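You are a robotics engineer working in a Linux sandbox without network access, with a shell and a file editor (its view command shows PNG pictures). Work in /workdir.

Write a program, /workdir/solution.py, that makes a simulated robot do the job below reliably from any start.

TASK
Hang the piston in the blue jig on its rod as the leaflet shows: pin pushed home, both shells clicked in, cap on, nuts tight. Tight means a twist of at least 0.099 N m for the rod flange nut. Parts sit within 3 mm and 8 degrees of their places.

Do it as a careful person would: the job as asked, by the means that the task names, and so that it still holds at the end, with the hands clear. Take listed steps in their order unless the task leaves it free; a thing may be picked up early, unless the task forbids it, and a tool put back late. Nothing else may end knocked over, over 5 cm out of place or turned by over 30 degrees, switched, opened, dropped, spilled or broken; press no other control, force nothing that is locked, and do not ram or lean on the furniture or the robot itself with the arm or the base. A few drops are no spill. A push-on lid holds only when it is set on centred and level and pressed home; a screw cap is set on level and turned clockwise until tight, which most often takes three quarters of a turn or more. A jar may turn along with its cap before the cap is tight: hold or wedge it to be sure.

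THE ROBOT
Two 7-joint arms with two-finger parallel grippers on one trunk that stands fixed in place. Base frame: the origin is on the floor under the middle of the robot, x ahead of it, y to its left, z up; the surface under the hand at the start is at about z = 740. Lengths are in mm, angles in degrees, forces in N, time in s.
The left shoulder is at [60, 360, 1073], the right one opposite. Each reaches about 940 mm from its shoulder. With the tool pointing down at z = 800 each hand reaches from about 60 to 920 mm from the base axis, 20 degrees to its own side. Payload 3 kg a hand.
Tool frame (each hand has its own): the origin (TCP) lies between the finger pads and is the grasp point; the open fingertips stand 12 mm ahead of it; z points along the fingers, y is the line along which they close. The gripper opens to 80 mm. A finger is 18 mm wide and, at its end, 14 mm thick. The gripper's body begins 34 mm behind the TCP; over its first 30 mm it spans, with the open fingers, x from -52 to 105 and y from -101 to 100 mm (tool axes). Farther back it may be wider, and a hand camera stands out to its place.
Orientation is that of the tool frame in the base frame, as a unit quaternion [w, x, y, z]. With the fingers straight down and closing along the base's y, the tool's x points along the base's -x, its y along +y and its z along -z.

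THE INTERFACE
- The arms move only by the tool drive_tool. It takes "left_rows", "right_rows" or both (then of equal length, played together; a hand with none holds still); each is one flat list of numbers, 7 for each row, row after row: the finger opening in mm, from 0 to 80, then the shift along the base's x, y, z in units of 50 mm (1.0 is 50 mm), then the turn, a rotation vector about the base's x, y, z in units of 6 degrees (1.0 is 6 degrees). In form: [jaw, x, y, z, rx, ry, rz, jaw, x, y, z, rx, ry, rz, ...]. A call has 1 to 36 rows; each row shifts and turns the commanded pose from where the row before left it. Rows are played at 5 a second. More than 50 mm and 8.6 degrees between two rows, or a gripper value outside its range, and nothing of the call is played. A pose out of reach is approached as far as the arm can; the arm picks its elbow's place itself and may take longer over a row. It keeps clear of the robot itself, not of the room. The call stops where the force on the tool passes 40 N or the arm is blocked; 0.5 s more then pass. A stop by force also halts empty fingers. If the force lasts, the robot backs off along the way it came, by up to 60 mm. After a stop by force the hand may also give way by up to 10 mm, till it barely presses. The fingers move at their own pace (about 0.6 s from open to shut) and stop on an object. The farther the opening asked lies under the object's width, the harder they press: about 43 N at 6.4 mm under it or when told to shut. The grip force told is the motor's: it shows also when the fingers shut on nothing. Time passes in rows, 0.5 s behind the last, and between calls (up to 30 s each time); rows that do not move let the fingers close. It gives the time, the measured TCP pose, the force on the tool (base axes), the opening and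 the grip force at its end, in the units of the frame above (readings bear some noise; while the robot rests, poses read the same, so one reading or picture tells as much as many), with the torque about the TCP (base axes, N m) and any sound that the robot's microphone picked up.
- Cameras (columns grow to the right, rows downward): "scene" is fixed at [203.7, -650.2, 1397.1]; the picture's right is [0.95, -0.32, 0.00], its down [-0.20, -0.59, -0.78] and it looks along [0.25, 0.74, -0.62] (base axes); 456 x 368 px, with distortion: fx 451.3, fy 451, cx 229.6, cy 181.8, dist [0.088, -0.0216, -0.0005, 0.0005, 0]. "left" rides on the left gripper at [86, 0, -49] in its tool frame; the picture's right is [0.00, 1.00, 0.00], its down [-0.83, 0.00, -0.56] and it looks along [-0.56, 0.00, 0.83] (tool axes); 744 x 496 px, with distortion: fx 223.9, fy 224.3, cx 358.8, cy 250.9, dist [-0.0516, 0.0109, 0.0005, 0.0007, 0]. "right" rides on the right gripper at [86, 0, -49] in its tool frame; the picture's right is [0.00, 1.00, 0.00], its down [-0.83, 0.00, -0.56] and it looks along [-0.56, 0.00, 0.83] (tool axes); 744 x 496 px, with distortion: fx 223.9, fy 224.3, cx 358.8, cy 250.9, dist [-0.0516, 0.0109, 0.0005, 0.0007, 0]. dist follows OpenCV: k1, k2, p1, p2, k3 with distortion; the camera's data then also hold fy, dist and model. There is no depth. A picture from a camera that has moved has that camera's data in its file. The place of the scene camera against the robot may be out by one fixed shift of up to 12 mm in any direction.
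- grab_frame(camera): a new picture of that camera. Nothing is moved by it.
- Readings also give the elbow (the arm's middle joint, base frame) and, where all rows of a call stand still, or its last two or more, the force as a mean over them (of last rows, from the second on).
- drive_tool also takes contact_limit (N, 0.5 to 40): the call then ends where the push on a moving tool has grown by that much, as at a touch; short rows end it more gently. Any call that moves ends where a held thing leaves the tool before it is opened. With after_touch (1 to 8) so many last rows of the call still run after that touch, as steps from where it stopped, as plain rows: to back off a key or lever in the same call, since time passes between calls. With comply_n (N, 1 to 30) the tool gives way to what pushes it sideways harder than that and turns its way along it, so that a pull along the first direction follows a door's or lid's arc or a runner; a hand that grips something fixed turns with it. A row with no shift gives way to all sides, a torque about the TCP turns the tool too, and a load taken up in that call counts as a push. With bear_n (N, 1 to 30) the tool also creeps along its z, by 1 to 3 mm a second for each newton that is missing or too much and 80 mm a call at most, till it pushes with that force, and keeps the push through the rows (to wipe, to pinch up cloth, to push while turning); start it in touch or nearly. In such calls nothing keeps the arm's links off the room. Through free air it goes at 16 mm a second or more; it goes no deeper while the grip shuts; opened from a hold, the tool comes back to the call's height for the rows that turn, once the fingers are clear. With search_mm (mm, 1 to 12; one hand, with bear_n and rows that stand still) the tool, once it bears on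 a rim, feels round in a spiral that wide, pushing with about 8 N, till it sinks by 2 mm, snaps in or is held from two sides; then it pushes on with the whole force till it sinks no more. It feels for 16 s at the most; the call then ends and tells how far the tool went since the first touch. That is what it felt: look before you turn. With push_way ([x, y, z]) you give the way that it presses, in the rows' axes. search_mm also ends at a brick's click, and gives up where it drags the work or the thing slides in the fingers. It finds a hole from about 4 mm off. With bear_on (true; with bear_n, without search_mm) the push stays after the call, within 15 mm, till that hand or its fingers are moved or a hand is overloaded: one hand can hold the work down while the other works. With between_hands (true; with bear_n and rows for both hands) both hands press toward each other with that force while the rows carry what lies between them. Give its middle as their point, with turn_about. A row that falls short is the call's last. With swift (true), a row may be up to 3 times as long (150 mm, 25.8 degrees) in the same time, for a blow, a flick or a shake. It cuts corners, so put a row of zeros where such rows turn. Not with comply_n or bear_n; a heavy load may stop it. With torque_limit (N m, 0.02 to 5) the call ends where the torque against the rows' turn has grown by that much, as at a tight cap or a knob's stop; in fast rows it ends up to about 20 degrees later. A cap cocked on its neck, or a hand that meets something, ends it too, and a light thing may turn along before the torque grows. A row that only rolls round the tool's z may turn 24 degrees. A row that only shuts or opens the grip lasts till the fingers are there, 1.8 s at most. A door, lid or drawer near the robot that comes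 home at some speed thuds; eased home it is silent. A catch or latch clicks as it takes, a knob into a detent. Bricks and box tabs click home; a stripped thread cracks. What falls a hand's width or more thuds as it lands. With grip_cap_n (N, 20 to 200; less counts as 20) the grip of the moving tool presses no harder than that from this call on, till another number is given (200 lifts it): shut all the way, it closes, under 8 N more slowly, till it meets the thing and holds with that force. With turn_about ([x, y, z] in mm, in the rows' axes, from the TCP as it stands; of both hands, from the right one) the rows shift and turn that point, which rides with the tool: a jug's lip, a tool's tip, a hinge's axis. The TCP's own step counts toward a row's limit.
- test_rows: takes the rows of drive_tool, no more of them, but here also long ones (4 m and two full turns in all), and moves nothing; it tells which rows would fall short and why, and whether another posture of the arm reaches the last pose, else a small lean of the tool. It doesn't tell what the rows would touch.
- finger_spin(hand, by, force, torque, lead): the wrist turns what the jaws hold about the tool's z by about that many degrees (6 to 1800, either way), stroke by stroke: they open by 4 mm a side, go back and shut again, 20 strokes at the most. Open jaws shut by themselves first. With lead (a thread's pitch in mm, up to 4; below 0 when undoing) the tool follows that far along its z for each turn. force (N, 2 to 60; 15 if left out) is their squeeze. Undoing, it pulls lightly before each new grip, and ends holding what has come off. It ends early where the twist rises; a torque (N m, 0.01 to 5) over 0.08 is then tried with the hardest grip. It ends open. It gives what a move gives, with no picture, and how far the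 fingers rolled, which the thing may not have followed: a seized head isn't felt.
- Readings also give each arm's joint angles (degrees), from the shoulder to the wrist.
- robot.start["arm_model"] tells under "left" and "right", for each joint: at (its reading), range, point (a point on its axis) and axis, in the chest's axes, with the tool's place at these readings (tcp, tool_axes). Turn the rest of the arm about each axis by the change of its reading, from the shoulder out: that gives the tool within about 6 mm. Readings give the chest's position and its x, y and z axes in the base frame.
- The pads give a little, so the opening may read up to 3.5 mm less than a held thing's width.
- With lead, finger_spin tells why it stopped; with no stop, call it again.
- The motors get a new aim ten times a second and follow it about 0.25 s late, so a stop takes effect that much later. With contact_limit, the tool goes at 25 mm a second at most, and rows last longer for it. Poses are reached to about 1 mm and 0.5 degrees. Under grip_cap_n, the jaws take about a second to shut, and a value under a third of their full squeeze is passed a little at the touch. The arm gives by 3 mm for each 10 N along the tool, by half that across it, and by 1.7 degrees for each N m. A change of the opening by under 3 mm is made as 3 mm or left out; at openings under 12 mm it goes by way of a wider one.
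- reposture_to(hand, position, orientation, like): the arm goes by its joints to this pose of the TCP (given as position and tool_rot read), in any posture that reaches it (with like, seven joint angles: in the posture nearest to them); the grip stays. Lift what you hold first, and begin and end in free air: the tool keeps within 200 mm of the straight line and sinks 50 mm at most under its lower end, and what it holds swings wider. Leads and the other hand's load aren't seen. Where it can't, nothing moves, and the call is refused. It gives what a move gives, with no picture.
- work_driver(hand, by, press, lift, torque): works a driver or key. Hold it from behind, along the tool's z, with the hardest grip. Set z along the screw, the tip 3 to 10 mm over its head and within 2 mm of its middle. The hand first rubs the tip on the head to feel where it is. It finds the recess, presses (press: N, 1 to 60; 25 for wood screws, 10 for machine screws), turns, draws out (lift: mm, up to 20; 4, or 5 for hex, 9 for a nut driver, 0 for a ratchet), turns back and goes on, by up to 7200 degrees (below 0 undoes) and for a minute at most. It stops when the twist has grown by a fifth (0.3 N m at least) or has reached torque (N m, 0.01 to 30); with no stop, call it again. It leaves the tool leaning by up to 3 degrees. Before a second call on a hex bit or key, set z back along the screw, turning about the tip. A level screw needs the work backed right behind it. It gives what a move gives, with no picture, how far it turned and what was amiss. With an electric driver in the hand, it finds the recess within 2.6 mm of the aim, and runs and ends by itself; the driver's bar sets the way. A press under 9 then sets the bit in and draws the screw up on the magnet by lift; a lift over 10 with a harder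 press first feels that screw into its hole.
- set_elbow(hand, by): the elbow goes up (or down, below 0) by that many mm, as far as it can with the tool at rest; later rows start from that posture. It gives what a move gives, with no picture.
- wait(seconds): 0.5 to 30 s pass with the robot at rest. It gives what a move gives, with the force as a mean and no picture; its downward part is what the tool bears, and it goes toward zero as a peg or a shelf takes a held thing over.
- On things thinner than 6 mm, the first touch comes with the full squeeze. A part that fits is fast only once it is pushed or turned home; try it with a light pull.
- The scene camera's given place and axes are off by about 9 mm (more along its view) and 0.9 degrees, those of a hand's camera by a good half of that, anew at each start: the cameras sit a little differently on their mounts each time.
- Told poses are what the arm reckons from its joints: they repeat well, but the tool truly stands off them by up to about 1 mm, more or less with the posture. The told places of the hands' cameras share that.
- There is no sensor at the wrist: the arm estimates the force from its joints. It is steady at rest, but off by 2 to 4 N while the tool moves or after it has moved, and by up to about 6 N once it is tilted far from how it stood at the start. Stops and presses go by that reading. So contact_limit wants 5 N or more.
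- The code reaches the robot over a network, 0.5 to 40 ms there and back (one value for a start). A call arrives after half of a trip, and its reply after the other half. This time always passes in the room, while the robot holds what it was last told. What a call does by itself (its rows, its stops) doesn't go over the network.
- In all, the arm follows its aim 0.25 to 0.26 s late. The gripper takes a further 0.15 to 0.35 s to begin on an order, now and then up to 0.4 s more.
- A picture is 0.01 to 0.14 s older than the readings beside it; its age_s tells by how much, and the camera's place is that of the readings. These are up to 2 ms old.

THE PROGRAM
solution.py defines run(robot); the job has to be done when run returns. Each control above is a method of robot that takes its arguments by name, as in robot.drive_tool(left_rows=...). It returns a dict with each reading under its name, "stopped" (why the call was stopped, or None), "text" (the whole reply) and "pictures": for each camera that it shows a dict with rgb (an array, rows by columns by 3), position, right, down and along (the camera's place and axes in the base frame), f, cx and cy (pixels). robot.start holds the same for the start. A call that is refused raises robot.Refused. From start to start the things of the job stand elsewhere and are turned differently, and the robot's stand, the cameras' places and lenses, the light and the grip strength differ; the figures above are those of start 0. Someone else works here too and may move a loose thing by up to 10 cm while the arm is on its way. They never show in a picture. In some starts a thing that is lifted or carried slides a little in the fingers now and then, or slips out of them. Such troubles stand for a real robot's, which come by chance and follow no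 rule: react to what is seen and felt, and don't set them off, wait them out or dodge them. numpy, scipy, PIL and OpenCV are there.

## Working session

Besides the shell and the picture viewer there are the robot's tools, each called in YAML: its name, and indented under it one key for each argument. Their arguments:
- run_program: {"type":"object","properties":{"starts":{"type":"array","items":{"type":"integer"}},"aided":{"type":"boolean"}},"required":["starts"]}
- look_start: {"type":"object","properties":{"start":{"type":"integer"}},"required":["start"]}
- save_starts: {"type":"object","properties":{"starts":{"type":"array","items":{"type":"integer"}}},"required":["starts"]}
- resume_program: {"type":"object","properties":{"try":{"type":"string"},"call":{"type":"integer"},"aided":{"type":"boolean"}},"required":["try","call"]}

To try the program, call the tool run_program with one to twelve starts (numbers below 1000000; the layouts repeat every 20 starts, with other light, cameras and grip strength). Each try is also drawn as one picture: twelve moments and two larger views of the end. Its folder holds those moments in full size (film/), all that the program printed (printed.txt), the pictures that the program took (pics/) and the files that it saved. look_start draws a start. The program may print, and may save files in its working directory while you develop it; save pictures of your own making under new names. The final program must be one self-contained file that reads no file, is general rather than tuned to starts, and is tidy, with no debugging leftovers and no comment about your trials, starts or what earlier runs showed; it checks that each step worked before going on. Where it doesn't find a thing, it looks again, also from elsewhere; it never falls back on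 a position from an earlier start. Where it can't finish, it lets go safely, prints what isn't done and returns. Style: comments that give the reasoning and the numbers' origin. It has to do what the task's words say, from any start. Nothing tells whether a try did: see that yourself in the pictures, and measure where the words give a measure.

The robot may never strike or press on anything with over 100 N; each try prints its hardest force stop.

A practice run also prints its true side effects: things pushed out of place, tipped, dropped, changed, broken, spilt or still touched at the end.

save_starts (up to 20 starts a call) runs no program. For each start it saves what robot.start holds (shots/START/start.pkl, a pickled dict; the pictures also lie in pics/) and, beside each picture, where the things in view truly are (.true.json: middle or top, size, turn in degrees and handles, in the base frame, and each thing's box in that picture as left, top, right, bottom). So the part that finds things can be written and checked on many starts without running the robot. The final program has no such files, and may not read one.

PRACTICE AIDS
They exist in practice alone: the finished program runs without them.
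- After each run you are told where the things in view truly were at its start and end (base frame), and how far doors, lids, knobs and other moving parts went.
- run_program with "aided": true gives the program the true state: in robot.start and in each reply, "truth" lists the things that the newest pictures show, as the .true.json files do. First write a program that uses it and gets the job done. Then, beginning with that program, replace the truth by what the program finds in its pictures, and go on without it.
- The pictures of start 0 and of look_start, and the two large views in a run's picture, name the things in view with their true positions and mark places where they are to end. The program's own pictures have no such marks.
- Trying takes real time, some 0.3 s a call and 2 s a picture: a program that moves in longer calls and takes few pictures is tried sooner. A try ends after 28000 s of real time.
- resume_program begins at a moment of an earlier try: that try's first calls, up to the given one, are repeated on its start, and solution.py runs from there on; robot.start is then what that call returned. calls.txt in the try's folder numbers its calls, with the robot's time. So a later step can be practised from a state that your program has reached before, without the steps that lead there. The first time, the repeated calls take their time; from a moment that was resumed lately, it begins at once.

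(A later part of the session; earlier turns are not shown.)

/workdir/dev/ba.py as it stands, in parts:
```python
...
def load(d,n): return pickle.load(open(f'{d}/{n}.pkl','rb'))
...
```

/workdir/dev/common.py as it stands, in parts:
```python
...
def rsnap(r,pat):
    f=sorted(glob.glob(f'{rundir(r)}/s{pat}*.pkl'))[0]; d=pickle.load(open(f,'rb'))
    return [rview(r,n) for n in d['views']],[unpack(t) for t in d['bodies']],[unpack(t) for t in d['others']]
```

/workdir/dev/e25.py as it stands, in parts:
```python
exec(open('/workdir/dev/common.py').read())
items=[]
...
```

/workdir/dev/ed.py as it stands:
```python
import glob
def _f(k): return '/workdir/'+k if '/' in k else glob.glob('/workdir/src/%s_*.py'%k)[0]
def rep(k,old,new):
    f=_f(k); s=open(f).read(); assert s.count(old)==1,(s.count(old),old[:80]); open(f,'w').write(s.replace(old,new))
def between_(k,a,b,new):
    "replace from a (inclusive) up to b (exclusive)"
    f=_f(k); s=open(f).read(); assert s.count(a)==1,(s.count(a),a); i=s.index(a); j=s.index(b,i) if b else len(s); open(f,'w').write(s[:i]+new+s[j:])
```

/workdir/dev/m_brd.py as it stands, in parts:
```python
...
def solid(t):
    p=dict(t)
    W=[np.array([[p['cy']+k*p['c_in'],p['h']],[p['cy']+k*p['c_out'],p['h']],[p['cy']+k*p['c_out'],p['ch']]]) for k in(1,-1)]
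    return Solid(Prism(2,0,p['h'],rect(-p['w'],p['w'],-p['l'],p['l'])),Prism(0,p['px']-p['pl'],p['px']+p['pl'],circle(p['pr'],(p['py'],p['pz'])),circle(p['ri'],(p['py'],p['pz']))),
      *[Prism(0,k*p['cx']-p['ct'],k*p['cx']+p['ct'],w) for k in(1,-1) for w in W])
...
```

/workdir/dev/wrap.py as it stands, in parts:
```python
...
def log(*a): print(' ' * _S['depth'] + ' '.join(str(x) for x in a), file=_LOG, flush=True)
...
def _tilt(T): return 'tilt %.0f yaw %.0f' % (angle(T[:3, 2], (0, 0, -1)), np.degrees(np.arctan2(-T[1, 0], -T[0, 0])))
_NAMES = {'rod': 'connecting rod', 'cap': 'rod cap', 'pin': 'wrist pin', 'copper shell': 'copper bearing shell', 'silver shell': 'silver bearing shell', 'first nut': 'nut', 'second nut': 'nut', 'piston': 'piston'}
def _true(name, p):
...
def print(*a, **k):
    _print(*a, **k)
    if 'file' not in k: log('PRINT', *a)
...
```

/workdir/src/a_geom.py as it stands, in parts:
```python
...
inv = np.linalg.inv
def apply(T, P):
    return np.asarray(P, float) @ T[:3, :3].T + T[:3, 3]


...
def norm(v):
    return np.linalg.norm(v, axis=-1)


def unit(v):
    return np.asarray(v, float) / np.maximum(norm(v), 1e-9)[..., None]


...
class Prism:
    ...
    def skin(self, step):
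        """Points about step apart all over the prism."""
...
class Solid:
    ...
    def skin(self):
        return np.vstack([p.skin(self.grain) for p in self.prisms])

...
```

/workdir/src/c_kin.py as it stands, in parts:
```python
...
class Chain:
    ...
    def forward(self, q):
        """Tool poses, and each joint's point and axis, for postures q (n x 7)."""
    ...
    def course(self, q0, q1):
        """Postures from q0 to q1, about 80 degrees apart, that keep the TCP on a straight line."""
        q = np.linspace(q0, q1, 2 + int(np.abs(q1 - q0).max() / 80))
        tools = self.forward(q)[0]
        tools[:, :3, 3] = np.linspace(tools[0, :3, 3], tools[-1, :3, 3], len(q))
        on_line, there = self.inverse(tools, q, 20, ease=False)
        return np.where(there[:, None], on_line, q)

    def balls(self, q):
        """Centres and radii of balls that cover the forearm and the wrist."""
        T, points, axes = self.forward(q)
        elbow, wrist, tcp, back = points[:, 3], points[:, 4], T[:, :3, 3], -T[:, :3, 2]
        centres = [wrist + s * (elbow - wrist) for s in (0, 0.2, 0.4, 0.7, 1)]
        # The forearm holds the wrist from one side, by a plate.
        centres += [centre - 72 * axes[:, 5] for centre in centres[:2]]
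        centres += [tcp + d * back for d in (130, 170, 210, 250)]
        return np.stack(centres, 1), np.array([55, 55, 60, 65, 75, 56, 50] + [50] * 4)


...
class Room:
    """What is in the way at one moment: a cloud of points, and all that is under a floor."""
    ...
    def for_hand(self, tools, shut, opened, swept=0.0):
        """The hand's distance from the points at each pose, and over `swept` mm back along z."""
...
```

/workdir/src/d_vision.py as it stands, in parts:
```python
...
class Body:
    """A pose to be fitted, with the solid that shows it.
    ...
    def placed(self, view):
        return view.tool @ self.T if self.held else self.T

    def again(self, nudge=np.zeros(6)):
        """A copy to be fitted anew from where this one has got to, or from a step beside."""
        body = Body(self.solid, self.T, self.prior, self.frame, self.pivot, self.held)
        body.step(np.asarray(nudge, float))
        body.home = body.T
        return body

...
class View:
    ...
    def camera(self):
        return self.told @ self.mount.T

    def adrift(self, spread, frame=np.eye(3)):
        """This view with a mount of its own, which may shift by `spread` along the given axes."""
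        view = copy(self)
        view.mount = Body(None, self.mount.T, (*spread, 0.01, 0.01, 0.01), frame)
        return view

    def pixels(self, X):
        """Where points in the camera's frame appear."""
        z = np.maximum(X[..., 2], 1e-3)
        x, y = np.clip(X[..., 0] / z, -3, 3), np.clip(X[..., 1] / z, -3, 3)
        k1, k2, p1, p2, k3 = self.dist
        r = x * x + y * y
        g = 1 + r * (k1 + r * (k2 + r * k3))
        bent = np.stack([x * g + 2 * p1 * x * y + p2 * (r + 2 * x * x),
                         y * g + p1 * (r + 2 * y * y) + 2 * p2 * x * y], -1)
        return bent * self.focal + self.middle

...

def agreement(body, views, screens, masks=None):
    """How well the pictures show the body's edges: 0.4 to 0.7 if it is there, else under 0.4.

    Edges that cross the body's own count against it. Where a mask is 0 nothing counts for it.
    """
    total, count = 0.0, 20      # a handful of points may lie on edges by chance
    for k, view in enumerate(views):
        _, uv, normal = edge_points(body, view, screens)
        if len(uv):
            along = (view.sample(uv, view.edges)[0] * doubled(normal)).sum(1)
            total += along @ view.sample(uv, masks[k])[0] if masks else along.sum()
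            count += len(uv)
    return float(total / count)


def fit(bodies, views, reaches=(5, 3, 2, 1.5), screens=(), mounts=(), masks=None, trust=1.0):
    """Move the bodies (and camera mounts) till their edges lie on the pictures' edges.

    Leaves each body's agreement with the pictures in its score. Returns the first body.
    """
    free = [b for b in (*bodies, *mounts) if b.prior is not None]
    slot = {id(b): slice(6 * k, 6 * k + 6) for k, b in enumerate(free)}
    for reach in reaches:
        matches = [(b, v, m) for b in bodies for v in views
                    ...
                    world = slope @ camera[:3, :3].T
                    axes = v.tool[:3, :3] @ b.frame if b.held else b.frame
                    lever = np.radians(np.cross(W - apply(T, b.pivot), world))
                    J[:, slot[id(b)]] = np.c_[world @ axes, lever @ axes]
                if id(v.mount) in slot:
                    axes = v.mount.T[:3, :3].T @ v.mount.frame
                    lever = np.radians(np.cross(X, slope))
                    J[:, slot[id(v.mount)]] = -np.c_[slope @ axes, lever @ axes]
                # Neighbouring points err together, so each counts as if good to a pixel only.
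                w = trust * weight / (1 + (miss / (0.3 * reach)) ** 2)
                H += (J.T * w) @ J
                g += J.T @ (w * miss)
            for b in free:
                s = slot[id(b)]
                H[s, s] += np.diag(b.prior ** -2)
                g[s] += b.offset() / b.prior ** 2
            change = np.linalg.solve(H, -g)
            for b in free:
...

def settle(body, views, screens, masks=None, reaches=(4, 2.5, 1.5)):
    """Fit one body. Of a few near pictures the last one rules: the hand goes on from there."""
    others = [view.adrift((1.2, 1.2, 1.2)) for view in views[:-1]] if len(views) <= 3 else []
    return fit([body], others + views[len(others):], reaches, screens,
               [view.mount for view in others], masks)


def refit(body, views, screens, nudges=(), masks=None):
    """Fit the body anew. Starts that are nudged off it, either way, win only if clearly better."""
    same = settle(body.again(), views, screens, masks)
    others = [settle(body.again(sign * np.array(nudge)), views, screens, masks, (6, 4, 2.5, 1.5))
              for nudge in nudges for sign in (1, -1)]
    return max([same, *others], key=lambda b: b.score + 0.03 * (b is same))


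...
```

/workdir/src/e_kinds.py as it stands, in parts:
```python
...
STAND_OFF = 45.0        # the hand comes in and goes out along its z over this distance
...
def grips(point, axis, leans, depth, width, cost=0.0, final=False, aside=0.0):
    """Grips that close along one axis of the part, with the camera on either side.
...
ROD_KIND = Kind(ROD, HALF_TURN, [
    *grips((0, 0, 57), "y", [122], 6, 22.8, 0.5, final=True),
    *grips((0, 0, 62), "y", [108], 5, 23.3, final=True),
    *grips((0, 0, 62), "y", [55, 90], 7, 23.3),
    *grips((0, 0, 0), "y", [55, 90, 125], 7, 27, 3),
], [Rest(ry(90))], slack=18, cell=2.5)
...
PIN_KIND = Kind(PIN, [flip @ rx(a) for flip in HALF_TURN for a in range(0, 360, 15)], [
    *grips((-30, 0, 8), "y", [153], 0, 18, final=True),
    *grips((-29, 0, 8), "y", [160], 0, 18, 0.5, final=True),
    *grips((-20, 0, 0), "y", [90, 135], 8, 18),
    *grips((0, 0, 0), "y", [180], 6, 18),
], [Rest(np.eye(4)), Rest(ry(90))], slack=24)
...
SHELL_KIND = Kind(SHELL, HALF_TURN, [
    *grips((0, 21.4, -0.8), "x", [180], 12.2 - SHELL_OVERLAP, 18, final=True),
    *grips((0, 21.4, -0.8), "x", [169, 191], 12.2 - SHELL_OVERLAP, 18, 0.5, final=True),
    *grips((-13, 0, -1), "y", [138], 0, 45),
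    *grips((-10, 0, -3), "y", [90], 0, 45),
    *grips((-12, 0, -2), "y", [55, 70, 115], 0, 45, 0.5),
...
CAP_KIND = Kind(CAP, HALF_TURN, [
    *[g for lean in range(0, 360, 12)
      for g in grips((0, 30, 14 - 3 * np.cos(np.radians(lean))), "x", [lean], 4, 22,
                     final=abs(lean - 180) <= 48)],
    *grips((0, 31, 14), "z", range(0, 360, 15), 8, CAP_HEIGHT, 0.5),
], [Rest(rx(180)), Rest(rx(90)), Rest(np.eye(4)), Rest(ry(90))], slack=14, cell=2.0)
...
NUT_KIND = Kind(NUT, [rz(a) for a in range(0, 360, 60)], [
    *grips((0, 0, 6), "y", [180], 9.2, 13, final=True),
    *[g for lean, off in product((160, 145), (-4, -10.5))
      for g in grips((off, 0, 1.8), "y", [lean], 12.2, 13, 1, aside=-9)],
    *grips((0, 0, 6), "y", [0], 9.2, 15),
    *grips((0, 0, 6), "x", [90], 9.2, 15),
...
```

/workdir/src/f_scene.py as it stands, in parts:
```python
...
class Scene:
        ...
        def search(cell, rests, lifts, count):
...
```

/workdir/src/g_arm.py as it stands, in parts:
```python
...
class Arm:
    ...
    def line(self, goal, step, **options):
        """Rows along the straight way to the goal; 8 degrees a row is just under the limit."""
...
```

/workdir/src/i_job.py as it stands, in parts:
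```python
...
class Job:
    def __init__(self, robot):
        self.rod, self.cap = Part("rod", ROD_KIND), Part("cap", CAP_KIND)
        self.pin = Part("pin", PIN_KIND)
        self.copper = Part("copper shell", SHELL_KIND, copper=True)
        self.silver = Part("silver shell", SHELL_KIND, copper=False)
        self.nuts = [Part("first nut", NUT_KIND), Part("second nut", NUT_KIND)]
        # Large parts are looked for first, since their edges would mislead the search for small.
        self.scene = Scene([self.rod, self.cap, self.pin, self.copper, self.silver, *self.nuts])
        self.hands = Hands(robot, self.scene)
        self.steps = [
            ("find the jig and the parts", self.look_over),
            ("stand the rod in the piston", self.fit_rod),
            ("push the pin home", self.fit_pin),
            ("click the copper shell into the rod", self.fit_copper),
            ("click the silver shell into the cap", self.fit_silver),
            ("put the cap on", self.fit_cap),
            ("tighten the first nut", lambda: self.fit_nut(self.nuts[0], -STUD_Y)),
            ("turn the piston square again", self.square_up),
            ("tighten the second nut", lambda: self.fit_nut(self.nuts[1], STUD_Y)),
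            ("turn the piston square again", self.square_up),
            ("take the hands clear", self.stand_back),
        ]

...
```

```bash
cd /workdir && grep -E '^ *#(69|7[0-9]|8[0-2]) ' runs/026_start25/log.txt | sed -E 's/ J .*\]( +stopped in row ([0-9]+).*)?/ \2/; s/drive.*limit.: //' | cut -c1-80; python3 - <<'E'
import pickle,glob
for r,name,rng in (('026_start25','copper',range(36,52)),('026_start25','new piston',range(17,30))):
  last=None
  for n in rng:
    p=pickle.load(open(f'/workdir/runs/{r}/v{n:03d}.pkl','rb'))
    for t in p['truth']:
        if name in t['name'] and (t['centre'],t['tilt'],t['yaw'])!=last: last=(t['centre'],t['tilt'],t['yaw']); print(n,name,*last)
E
grep -nE 'view (3[89]|4[0-9])|#2(28|29|30|52|59) ' runs/026_start25/log.txt | cut -c1-30 | tr '\n' ';'
```

```text
 #69 t119 r 8.0} [548.0, 49.8, 874.9] w 22.6 F [-1.0, -0.6, -1.8]     
 #70 t121 r 6} [547.7, 50.3, 871.0] w 22.6 F [-0.4, 0.5, 0.3] 8
 #71 t122 r 8.0} [548.6, 49.4, 874.4] w 22.6 F [-0.9, 0.9, -2.6]     
 #72 t124 r 6} [549.7, 49.6, 871.0] w 22.6 F [-0.5, -0.6, 0.3] 7
 #73 t125 r 8.0} [546.1, 49.5, 874.6] w 22.6 F [-0.7, -0.2, -1.8]     
 #74 t127 r 6} [546.5, 50.0, 870.9] w 22.6 F [0.1, -0.3, 0.7] 8
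 #75 t128 r 8.0} [550.8, 49.8, 875.3] w 22.6 F [-0.4, 0.6, -3.2]     
 #76 t130 r 6} [551.3, 49.9, 870.8] w 22.6 F [-1.3, -0.8, -2.3] 7
 #77 t131 r 8.0} [544.3, 49.6, 874.8] w 22.6 F [-2.1, 0.9, -2.6]     
 #78 t133 r 6} [545.6, 50.0, 870.9] w 22.6 F [-0.7, -0.5, -2.0] 8
 #79 t134 r 8.0} [552.3, 49.5, 874.7] w 22.6 F [0.0, 1.8, -3.1]     
 #80 t136 r 6} [552.8, 49.7, 871.1] w 22.6 F [0.9, 0.1, -1.7] 7
 #81 t137 r 8.0} [543.6, 49.4, 874.7] w 22.6 F [0.9, 0.4, -2.8]     
 #82 t139 r 6} [543.7, 50.0, 871.0] w 22.6 F [0.7, 1.3, -0.3] 8
36 copper [579.0, -267.0, 749.0] 90 9.0
38 copper [640.0, -221.0, 799.0] 16 100.0
39 copper [637.0, -216.0, 751.0] 11 99.0
41 copper [551.0, 49.0, 953.0] 1 39.0
42 copper [551.0, 48.0, 942.0] 1 -1.0
43 copper [558.0, 50.0, 888.0] 26 -2.0
47 copper [559.0, 51.0, 883.0] 1 -2.0
17 new piston [550.0, 50.0, 779.0] 0 -180.0
21 new piston [550.0, 50.0, 779.0] 0 180.0
258:  view 38;270:  view 39;272:  view 40;283: view 41;287: view 42;293: #228 t372 r drive{'contac;294: #229 t373 r drive [549.1,;295: #230 t374 r drive [549.8,;302: view 43;306: view 44;318: view 45;320: view 46;324: #252 t403 l drive{'contac;331: #259 t416 l drive{'contac;342:  view 47;346:  view 48;351:  view 49;
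```

```bash
cd /workdir && cat > dev/t_shell.py <<'E'
import pickle,glob,re,sys,numpy as np
for d in sorted(glob.glob('/workdir/runs/'+sys.argv[1])):
    try: L=open(d+'/log.txt').read().splitlines()
    except: continue
    for i,l in enumerate(L):
        m=re.search(r'CHOSE to press the (\w+) shell: (\w+) #(\d+).*(tilt.*)',l)
        if not m: continue
        j=next((k for k in range(i+1,len(L)) if re.search('===|PRINT',L[k])),len(L))
        ns=[int(x.split()[1]) for x in L[i:j] if re.match(r' *view \d+$',x)]
        if not ns: continue
        tr=pickle.load(open(f'{d}/v{ns[-1]:03d}.pkl','rb'))['truth']
        s=[t for t in tr if m[1] in t['name']]; h=[t for t in tr if t['name'].endswith('connecting rod' if m[1]=='copper' else 'rod cap')]
        if not(s and h): print(d[-11:],m[1],'unseen'); continue
        s,h=s[0],h[0]; a=np.radians(h['yaw']); e=np.array(s['centre'])-h['centre']
        F=[(re.search(r"limit': ([\d.]+)",x)[1],re.search(r', ([\d.]+)\] w',x)[1],'snap' in x) for x in L[i:j] if 'contact_limit' in x]
        print(d[-11:],m[1][:3],m[2][0],m[4],'off %.1f %.1f %.0f'%(e[0]*np.cos(a)+e[1]*np.sin(a),-e[0]*np.sin(a)+e[1]*np.cos(a),e[2]),'tilt',s['tilt'],'dyaw %.0f'%((s['yaw']-h['yaw']+90)%180-90),' '.join(f"{f}:{z}{'*'*c}" for f,z,c in F))
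E
python3 dev/t_shell.py '02[3-6]*'
```

```text
025_start14 cop l tilt 45 yaw -1  off 0.0 0.0 34 tilt 0 dyaw 1 12:895.3 22:894.1*
025_start14 sil l tilt 0 yaw -171  off -1.6 -2.8 4 tilt 17 dyaw 0 
025_start14 sil l tilt 45 yaw 101  off -1.6 -2.8 4 tilt 17 dyaw 0 12:768.1 22:766.7 30:766.3 38:765.7
025_start14 sil l tilt 0 yaw -168  off -1.7 -3.7 3 tilt 21 dyaw 0 12:762.2 22:762.1 30:762.1 38:762.4
026_start20 cop r tilt 50 yaw -0  off 0.0 1.0 34 tilt 0 dyaw 2 10:910.8 18:910.8 12:896.1 22:895.0*
026_start20 sil l tilt 0 yaw -120  off 0.0 0.0 4 tilt 0 dyaw 0 10:781.3 18:781.3 12:766.4 22:766.3 30:765.3*
026_start21 cop r tilt 50 yaw 180  off -1.0 0.0 34 tilt 0 dyaw -1 10:910.2 18:910.2 12:895.1 22:893.5*
026_start21 sil r tilt 0 yaw 60  off -2.2 -0.1 4 tilt 0 dyaw 0 10:780.8 18:780.8 12:765.4 22:764.9 30:765.3 38:766.0
026_start21 sil r tilt 0 yaw -120  off -2.2 -0.1 3 tilt 0 dyaw 0 10:779.9 18:779.9 12:765.0 22:764.9 30:764.6 38:766.0
026_start21 sil l tilt 0 yaw -120  off -2.7 0.7 3 tilt 0 dyaw 0 10:780.3 18:780.3 12:765.4 22:765.2 30:765.3*
026_start22 cop r tilt 50 yaw -0  off 1.0 -1.0 34 tilt 0 dyaw -1 10:910.1 18:910.0 12:895.3 22:893.5*
026_start22 sil l tilt 0 yaw -108  off 1.0 0.3 4 tilt 0 dyaw 0 10:782.1 18:781.8 12:767.2 22:766.8 30:765.7*
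026_start23 cop l tilt 50 yaw 178  off 0.0 0.0 34 tilt 0 dyaw -1 10:909.9 18:909.9 12:895.1 22:893.8*
026_start23 sil l tilt 0 yaw -39  off 0.0 -0.0 4 tilt 0 dyaw -1 10:780.9 18:780.9 12:766.2 22:765.1*
026_start24 cop r tilt 50 yaw 178  off 0.0 0.0 34 tilt 0 dyaw 3 10:910.5 18:910.5 12:895.5 22:895.2 30:892.2*
026_start24 sil r tilt 0 yaw 35  off 2.8 0.5 4 tilt 0 dyaw 0 10:781.2 18:781.2 12:766.6 22:765.3*
026_start25 cop r tilt 50 yaw 179  off 7.0 0.2 37 tilt 26 dyaw 0 
026_start25 cop l tilt 50 yaw -1  off 7.0 0.2 37 tilt 26 dyaw 0 10:908.9 18:908.9 12:893.7 22:893.5 30:893.5 38:894.1
```

```bash
cd /workdir && for r in 026_start21 026_start24 025_start14; do grep -A40 'CHOSE to fit the silver' runs/$r/log.txt | grep -vE '^ *view| repos| drive \[' | sed -E 's/ J \[[^]]*\]//; s/stopped in row ([0-9]+).*/T\1/; s/, /,/g' | awk '/CHOSE to press/{exit}{print}' | cut -c1-150; done
```

```text
 CHOSE to fit the silver shell: left #1 cost 3.6 [517.3,-64.0,781.9] tilt 0 yaw -92 
 refit silver shell held score 0.56 moved [-0.2,0.4,-0.9] [-0.1,-0.2,0.7] at [519.1,-41.8,792.0] TRUE-est [-0.1,-0.2,-1.0] tilt 1 yaw -4.0
 refit cap  score 0.03 moved [0.9,-0.9,-0.0] [0.0,0.0,1.2] at [518.9,-43.1,754.0] TRUE-est [37.1,63.1,0.0] tilt 0 yaw -12.0
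PRINT Setback: the work is not as it was left
RECOVER
 PUT DOWN silver shell
  drop cost 14.0 at [482.8,-80.6,762.4] tool tilt 11 yaw -29 up [0.0,0.19,0.98] 
  refit silver shell held score 0.59 moved [-0.5,-0.0,0.4] [0.1,-0.4,0.6] at [480.6,-79.8,795.7] TRUE-est [-0.6,0.8,0.3] tilt 11 yaw 58.0
  #228 t368 l drive{'contact_limit': 8.0} [501.8,-91.5,768.2] w 16.8 F [0.8,-1.1,0.2]    
  #229 t370 l drive{'contact_limit': 8.0} [502.4,-92.0,762.7] w 16.8 F [0.6,0.2,5.0]    
=== fit_silver
 LOOK_AROUND
 locate cap half (150,150): [556.8,20.3,754.0] up [-0.0,0.0,-1.0] score 0.67  TRUE-est [-0.8,-0.3,-0.0] tilt 0 yaw -12.0 (cpu 3s)
 APPROACH cap to_go [ 0.  10.  20.  20.5]
--
 CHOSE to fit the silver shell: right #0 cost 4.0 [482.4,31.2,781.4] tilt 0 yaw 150 
 refit silver shell held score 0.67 moved [0.5,-0.2,-0.4] [-0.1,1.0,-0.4] at [502.2,21.9,791.5] TRUE-est [-1.2,-0.9,-0.5] tilt 0 yaw -118.0
 refit cap  score 0.61 moved [0.2,1.6,-0.3] [0.0,0.0,-0.2] at [501.1,22.1,753.7] TRUE-est [-1.1,-1.1,0.3] tilt 0 yaw -120.0
 #283 t451 r drive{'contact_limit': 8.0} [482.5,33.4,798.4] w 16.8 F [1.4,-1.3,2.2]    
 #284 t454 r drive{'contact_limit': 6} [481.9,33.1,790.6] w 16.8 F [1.3,-2.1,2.3]    
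 #285 t455 r drive{'contact_limit': 8.0} [482.2,32.9,781.1] w 16.8 F [1.3,-0.9,0.6]    
 CHOSE to fit the silver shell: right #1 cost 3.4 [610.2,39.8,781.8] tilt 11 yaw 125 
 refit silver shell held score 0.66 moved [0.2,0.2,-0.2] [-0.0,-0.2,-0.1] at [598.7,56.7,790.5] TRUE-est [0.3,-0.7,-0.5] tilt 1 yaw 35.0
 refit cap  score 0.56 moved [-0.6,0.9,-0.1] [0.0,0.0,0.1] at [598.7,56.4,753.9] TRUE-est [0.3,-1.4,0.1] tilt 0 yaw 35.0
 #229 t369 r drive{'contact_limit': 8.0} [610.2,41.6,799.2] w 16.7 F [1.0,-0.8,0.0]    
 #230 t371 r drive{'contact_limit': 6} [609.9,41.5,791.6] w 16.7 F [1.1,-0.4,-0.4]    
 #231 t373 r drive{'contact_limit': 8.0} [610.2,41.8,781.7] w 16.7 F [2.4,-1.5,0.9]    
 CHOSE to fit the silver shell: right #1 cost 3.8 [606.3,98.7,781.6] tilt 0 yaw 10 
 refit silver shell held score 0.41 moved [-4.8,-0.2,-3.6] [0.1,1.8,-0.1] at [589.8,95.2,794.7] TRUE-est [-0.8,-1.2,-3.7] tilt 18 yaw -78.0
 refit cap  score 0.52 moved [-0.1,-0.3,-0.3] [-0.0,0.0,-0.7] at [585.4,94.7,753.7] TRUE-est [-0.4,0.3,0.3] tilt 0 yaw 100.0
 #246 t408 r drive{'contact_limit': 8.0} [601.6,97.4,796.0] w 17.1 F [2.3,-1.3,0.9]    
 #247 t410 r drive{'contact_limit': 6} [601.5,97.3,788.1] w 17.1 F [2.6,-0.8,0.3]    
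 #248 t412 r drive{'contact_limit': 8.0} [602.3,97.7,779.6] w 17.1 F [1.8,-0.4,3.6]    
```

```bash
cd /workdir && for r in 026_start25 026_start24 026_start20 026_start23; do echo $r; awk '/=== fit_pin/{exit}{print}' runs/$r/log.txt | grep -A26 'CHOSE to fit the rod' | grep -E 'CHOSE|refit|contact' | sed -E 's/ F \[[^]]*\] J \[[^]]*\]//; s/stopped in row ([0-9]+).*/T\1/; s/, /,/g; s/drive.*limit.: //; s/ t[0-9]+//' | cut -c1-130 | awk '/CHOSE/{n=0}{if(n++<7)print}'; done
```

```text
026_start25
 CHOSE to fit the rod: right #0 cost 3.0 [545.8,49.4,845.0] tilt 72 yaw 180 
 refit rod held score 0.63 moved [1.8,-0.1,-0.3] [0.1,0.1,0.7] at [548.7,48.8,892.4] TRUE-est [1.3,1.2,1.6] tilt 1 yaw -1.0
 refit piston  score 0.52 moved [2.2,0.5,0.1] [-0.0,-0.0,0.3] at [552.0,49.9,778.2] TRUE-est [-2.0,0.1,0.8] tilt 0 yaw -180.0
 #69 r 8.0} [548.0,49.8,874.9] w 22.6    
 #70 r 6} [547.7,50.3,871.0] w 22.6  T8
 #71 r 8.0} [548.6,49.4,874.4] w 22.6    
 #72 r 6} [549.7,49.6,871.0] w 22.6  T7
 CHOSE to fit the rod: left #0 cost 3.3 [547.7,49.9,845.6] tilt 72 yaw -180 
 refit rod held score 0.66 moved [2.6,0.1,-1.0] [0.1,-0.1,-0.3] at [551.9,49.6,893.9] TRUE-est [0.1,0.4,0.1] tilt 0 yaw 0.0
 refit piston  score 0.64 moved [-2.1,-0.4,-0.1] [0.0,-0.0,-0.1] at [549.8,49.5,778.1] TRUE-est [0.2,0.5,0.9] tilt 0 yaw 180.0
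 #118 l 8.0} [546.1,49.8,874.6] w 22.6    
 #119 l 6} [546.3,50.1,867.3] w 22.6    
 #120 l 8.0} [545.9,49.5,842.7] w 22.6  T12
 refit rod  score 0.64 moved [0.4,-0.4,0.1] [0.1,-0.4,-0.0] at [550.6,49.1,850.8] TRUE-est [-0.6,0.9,0.2] tilt 0 yaw 0.0
026_start24
 CHOSE to fit the rod: left #0 cost 3.2 [746.2,-0.1,846.0] tilt 72 yaw 180 
 refit rod held score 0.62 moved [2.4,-0.0,-1.0] [0.2,-0.1,0.8] at [750.4,-0.8,895.1] TRUE-est [-0.4,-0.2,-0.1] tilt 1 yaw 0.0
 refit piston  score 0.57 moved [0.2,0.3,-0.0] [0.0,-0.0,-0.2] at [750.4,0.2,778.6] TRUE-est [-0.4,-0.2,0.4] tilt 0 yaw -180.0
 #54 l 8.0} [746.9,-0.1,874.8] w 22.7    
 #55 l 6} [747.1,-0.0,871.2] w 22.7  T9
 #56 l 8.0} [748.1,0.8,875.1] w 22.7    
 #57 l 6} [748.5,0.2,871.4] w 22.7  T9
026_start20
 CHOSE to fit the rod: right #0 cost 3.1 [495.3,-0.2,844.7] tilt 72 yaw 180 
 refit rod held score 0.68 moved [1.0,-0.1,-1.2] [0.2,0.0,0.2] at [497.9,0.4,891.6] TRUE-est [2.1,-0.4,1.4] tilt 0 yaw 0.0
 refit piston  score 0.58 moved [-1.0,0.4,-0.1] [-0.0,-0.0,-0.1] at [498.7,0.2,778.6] TRUE-est [1.3,-0.2,0.4] tilt 0 yaw -180.0
 #52 r 8.0} [495.0,0.2,875.1] w 22.8    
 #53 r 6} [495.4,0.2,871.4] w 22.8  T8
 #54 r 8.0} [496.9,0.0,874.9] w 22.8    
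 #55 r 6} [496.8,0.1,867.0] w 22.8    
026_start23
 CHOSE to fit the rod: right #0 cost 3.1 [546.5,-49.5,845.3] tilt 72 yaw -180 
 refit rod held score 0.65 moved [2.3,-0.0,-0.7] [-0.1,-0.1,-0.2] at [550.6,-47.9,894.3] TRUE-est [0.4,-1.1,-0.3] tilt 0 yaw 0.0
 refit piston  score 0.57 moved [-0.9,0.2,-0.0] [-0.0,-0.0,0.2] at [549.7,-49.3,778.5] TRUE-est [0.3,-0.7,0.5] tilt 0 yaw -180.0
 #49 r 8.0} [546.1,-48.6,874.9] w 22.6    
 #50 r 6} [545.9,-48.9,866.9] w 22.6    
 #51 r 8.0} [546.3,-48.9,842.7] w 22.6  T12
 refit rod  score 0.58 moved [1.3,1.2,0.0] [0.0,-0.1,0.0] at [551.1,-48.0,851.0] TRUE-est [-1.1,-1.0,-0.0] tilt 0 yaw 0.0
```

```bash
cd /workdir && cat > dev/t_set.py <<'E'
exec(open('/workdir/dev/common.py').read())
NAMES = {'rod': 'connecting rod', 'cap': 'rod cap', 'pin': 'wrist pin', 'copper shell': 'copper bearing shell', 'silver shell': 'silver bearing shell', 'first nut': 'nut', 'second nut': 'nut','piston':'new piston'}
def drift(v,body,side,ray):
    to=apply(inv(v.told)@body.placed(v),body.solid.middle)
    z=unit(to); x=unit(np.cross((0,1,0),z)); F=np.c_[x,np.cross(z,x),z]
    return v.adrift((side,side,np.hypot(side,ray*norm(to))),F)
def st(body,views,screens,last,other,ray,trust):
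    vs=[drift(v,body,last if v is views[-1] else other,ray) for v in views]
    return fit([body],vs,(4,2.5,1.5),screens,[v.mount for v in vs],trust=trust)
V={'old':None,'a':(0.3,1.0,0.02,1),'b':(0.3,1.0,0.02,0.1),'c':(0.6,0.8,0.02,0.1),'d':(0.3,1.0,0,0.1),'e':(0.6,0.8,0.02,0.03)}
E_={}
for f in sorted(glob.glob('/workdir/runs/02[56]*/s*.pkl')):
    r=f.split('/')[-2]; tag=f.split('/')[-1][1:-4]
    if 'held' in tag: continue
    d=pickle.load(open(f,'rb'))
    if len(d['views'])>2 or not d['bodies']: continue
    name=tag.split('_',2)[2].replace('_',' '); vs,bs,os_=rsnap(r,tag); b0=bs[-1]
    mid={'rod':np.array((0,0,68.5)),'cap':np.array((0,0,14.)),'piston':np.array((0,0,-4.))}.get(name,(b0.solid.skin.min(0)+b0.solid.skin.max(0))/2)
    tr=[t for t in vs[-1].truth if t['name'].endswith(NAMES[name])]
    if not tr or b0.prior[2]==5: continue
    c=min((np.array(t['centre']) for t in tr),key=lambda c:norm(c-apply(b0.T,mid)))
    if norm(c-apply(bs[0].T,mid))>5: continue
    for k,o in V.items():
        b=bs[0] if o is None else st(b0.again(),vs,os_,*o)
        e=c-apply(b.T,mid); e[2]=0; h=unit((c-vs[-1].camera[:3,3])*(1,1,0))
        E_.setdefault(tag.split('_')[1]+' '+name.split()[-1],{}).setdefault(k,[]).append([e@h,np.cross(h,e)[2],b.score])
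for n,d in E_.items():
    print(n,len(d['old']),*['| %s %.1f±%.1f ±%.1f %.2f'%(k,np.mean(v,0)[0],*np.std(v,0)[:2],np.median(v,0)[2]) for k,v in d.items()])
E
timeout 570 python3 dev/t_set.py
```

```text
loc rod 11 | old -0.9±0.9 ±0.8 0.00 | a -0.7±1.1 ±0.8 0.66 | b -0.7±1.1 ±0.8 0.66 | c -0.6±1.0 ±0.8 0.66 | d -0.9±1.0 ±0.8 0.66 | e -0.6±1.0 ±0.8 0.66
refit piston 23 | old -0.1±1.2 ±0.5 0.00 | a 0.0±0.9 ±0.5 0.56 | b 0.0±0.9 ±0.5 0.53 | c 0.0±0.9 ±0.5 0.53 | d 0.0±0.9 ±0.5 0.52 | e -0.0±0.9 ±0.5 0.51
refit rod 46 | old -0.7±0.8 ±0.7 0.00 | a -0.4±0.8 ±0.6 0.57 | b -0.2±0.8 ±0.7 0.56 | c -0.2±0.8 ±0.7 0.56 | d -0.3±0.7 ±0.6 0.56 | e -0.1±0.8 ±0.7 0.53
loc pin 10 | old -1.9±1.3 ±0.7 0.00 | a -2.1±1.4 ±0.8 0.54 | b -1.6±1.1 ±0.8 0.50 | c -1.4±1.0 ±0.7 0.51 | d -1.5±1.0 ±0.7 0.53 | e -1.5±1.1 ±0.7 0.46
loc shell 40 | old -0.4±1.2 ±0.8 0.00 | a -0.4±1.1 ±0.8 0.68 | b -0.3±1.1 ±0.8 0.68 | c -0.3±1.0 ±0.7 0.68 | d -0.3±1.1 ±0.8 0.67 | e -0.3±1.0 ±0.8 0.67
refit cap 16 | old -0.5±1.0 ±0.8 0.00 | a -0.2±0.9 ±0.8 0.65 | b -0.3±0.9 ±0.8 0.65 | c -0.4±0.9 ±0.7 0.65 | d -0.5±1.0 ±0.7 0.64 | e -0.4±1.0 ±0.7 0.65
loc cap 16 | old -0.7±0.6 ±0.7 0.00 | a -0.4±0.5 ±0.7 0.62 | b -0.4±0.5 ±0.7 0.61 | c -0.5±0.5 ±0.7 0.61 | d -0.6±0.6 ±0.7 0.60 | e -0.5±0.5 ±0.7 0.61
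loc nut 28 | old 0.1±0.7 ±0.5 0.00 | a 0.0±0.6 ±0.5 0.51 | b 0.0±0.6 ±0.5 0.50 | c -0.0±0.6 ±0.6 0.50 | d 0.0±0.7 ±0.5 0.51 | e 0.0±0.6 ±0.6 0.50
```

```bash
cd /workdir && python3 - <<'E'
exec(open('/workdir/dev/ed.py').read())
# --- vision: lower trust everywhere, each near picture may be off as a whole
between_('d','    def adrift(self, spread','    def pixels(','''    def adrift(self, body, spread):
        """This view with a mount of its own, which may shift by `spread` across the body's ray.

        Along the ray it may shift by 2% more: blur makes things look larger or smaller by that.
        """
        ray = apply(inv(self.told) @ body.placed(self), body.solid.middle)
        across = unit(np.cross((0, 1, 0), ray))
        view = copy(self)
        view.mount = Body(None, self.mount.T, (spread, spread, spread + 0.02 * norm(ray), *[0.01] * 3),
                          np.c_[across, np.cross(unit(ray), across), unit(ray)])
        return view

''')
rep('d',', masks=None, trust=1.0):',', masks=None):')
rep('d','''                # Neighbouring points err together, so each counts as if good to a pixel only.
                w = trust * weight /''','''                # Neighbouring points err together, so each counts as if good to 3 pixels only.
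                w = weight / 9 /''')
between_('d','def settle(','def refit(','''def settle(body, views, screens, masks=None, reaches=(4, 2.5, 1.5)):
    """Fit one body. Of a few near pictures the last counts most: the hand goes on from there."""
    if len(views) > 3:
        return fit([body], views, reaches, screens, masks=masks)
    views = [view.adrift(body, 0.4 if view is views[-1] else 0.9) for view in views]
    return fit([body], views, reaches, screens, [view.mount for view in views], masks)


''')
# --- kinematics
rep('c','''        """Postures from q0 to q1, about 80 degrees apart, that keep the TCP on a straight line."""
        q = np.linspace(q0, q1, 2 + int(np.abs(q1 - q0).max() / 80))
''','''        """Postures from q0 to q1 with the TCP on a straight line.

        They lie so close that the TCP strays by under 15 mm on the joints' way between them.
        """
        first, middle, last = self.forward(np.linspace(q0, q1, 3))[0][:, :3, 3]
        stray = norm(middle - (first + last) / 2)
        q = np.linspace(q0, q1, 2 + int(max(np.abs(q1 - q0).max() / 80, np.sqrt(stray / 15))))
''')
rep('c','''        # The forearm holds the wrist from one side, by a plate.
        centres += [centre - 72 * axes[:, 5] for''','''        # The forearm holds the wrist by a plate, on the side that faces the other arm at the start.
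        centres += [centre - 72 * np.sign(self.points[0, 1]) * axes[:, 5] for''')
E
cat > dev/e26.py <<'E'
exec(open('/workdir/dev/common.py').read())
for n,k in dict(rod=ROD_KIND,pin=PIN_KIND,shell=SHELL_KIND,cap=CAP_KIND,nut=NUT_KIND).items():
    k.solid.grain=1.5; k.solid.__dict__.pop('skin',None)
    it=Room(-np.inf,[Body(k.solid,np.eye(4))]); m=len(k.twins)
    o=(k.width+k.slack)[::m]; c=it.for_hand(k.grips[::m],o,o,STAND_OFF)
    print(n,[(i,round(x,1)) for i,x in enumerate(c) if x<3.5],len(c))
E
python3 dev/e26.py
```

```text
rod [] 9
pin [] 10
shell [(22, np.float64(0.7)), (23, np.float64(0.7)), (26, np.float64(2.9)), (27, np.float64(2.9)), (28, np.float64(0.7)), (29, np.float64(0.7)), (32, np.float64(0.8)), (33, np.float64(0.8)), (34, np.float64(0.8)), (35, np.float64(0.8)), (38, np.float64(0.8)), (39, np.float64(0.8)), (40, np.float64(0.8)), (41, np.float64(0.8)), (44, np.float64(0.7)), (45, np.float64(0.7)), (46, np.float64(2.9)), (47, np.float64(2.9)), (50, np.float64(0.7)), (51, np.float64(0.7))] 52
cap [(54, np.float64(1.8)), (55, np.float64(1.8))] 70
nut [] 22
```

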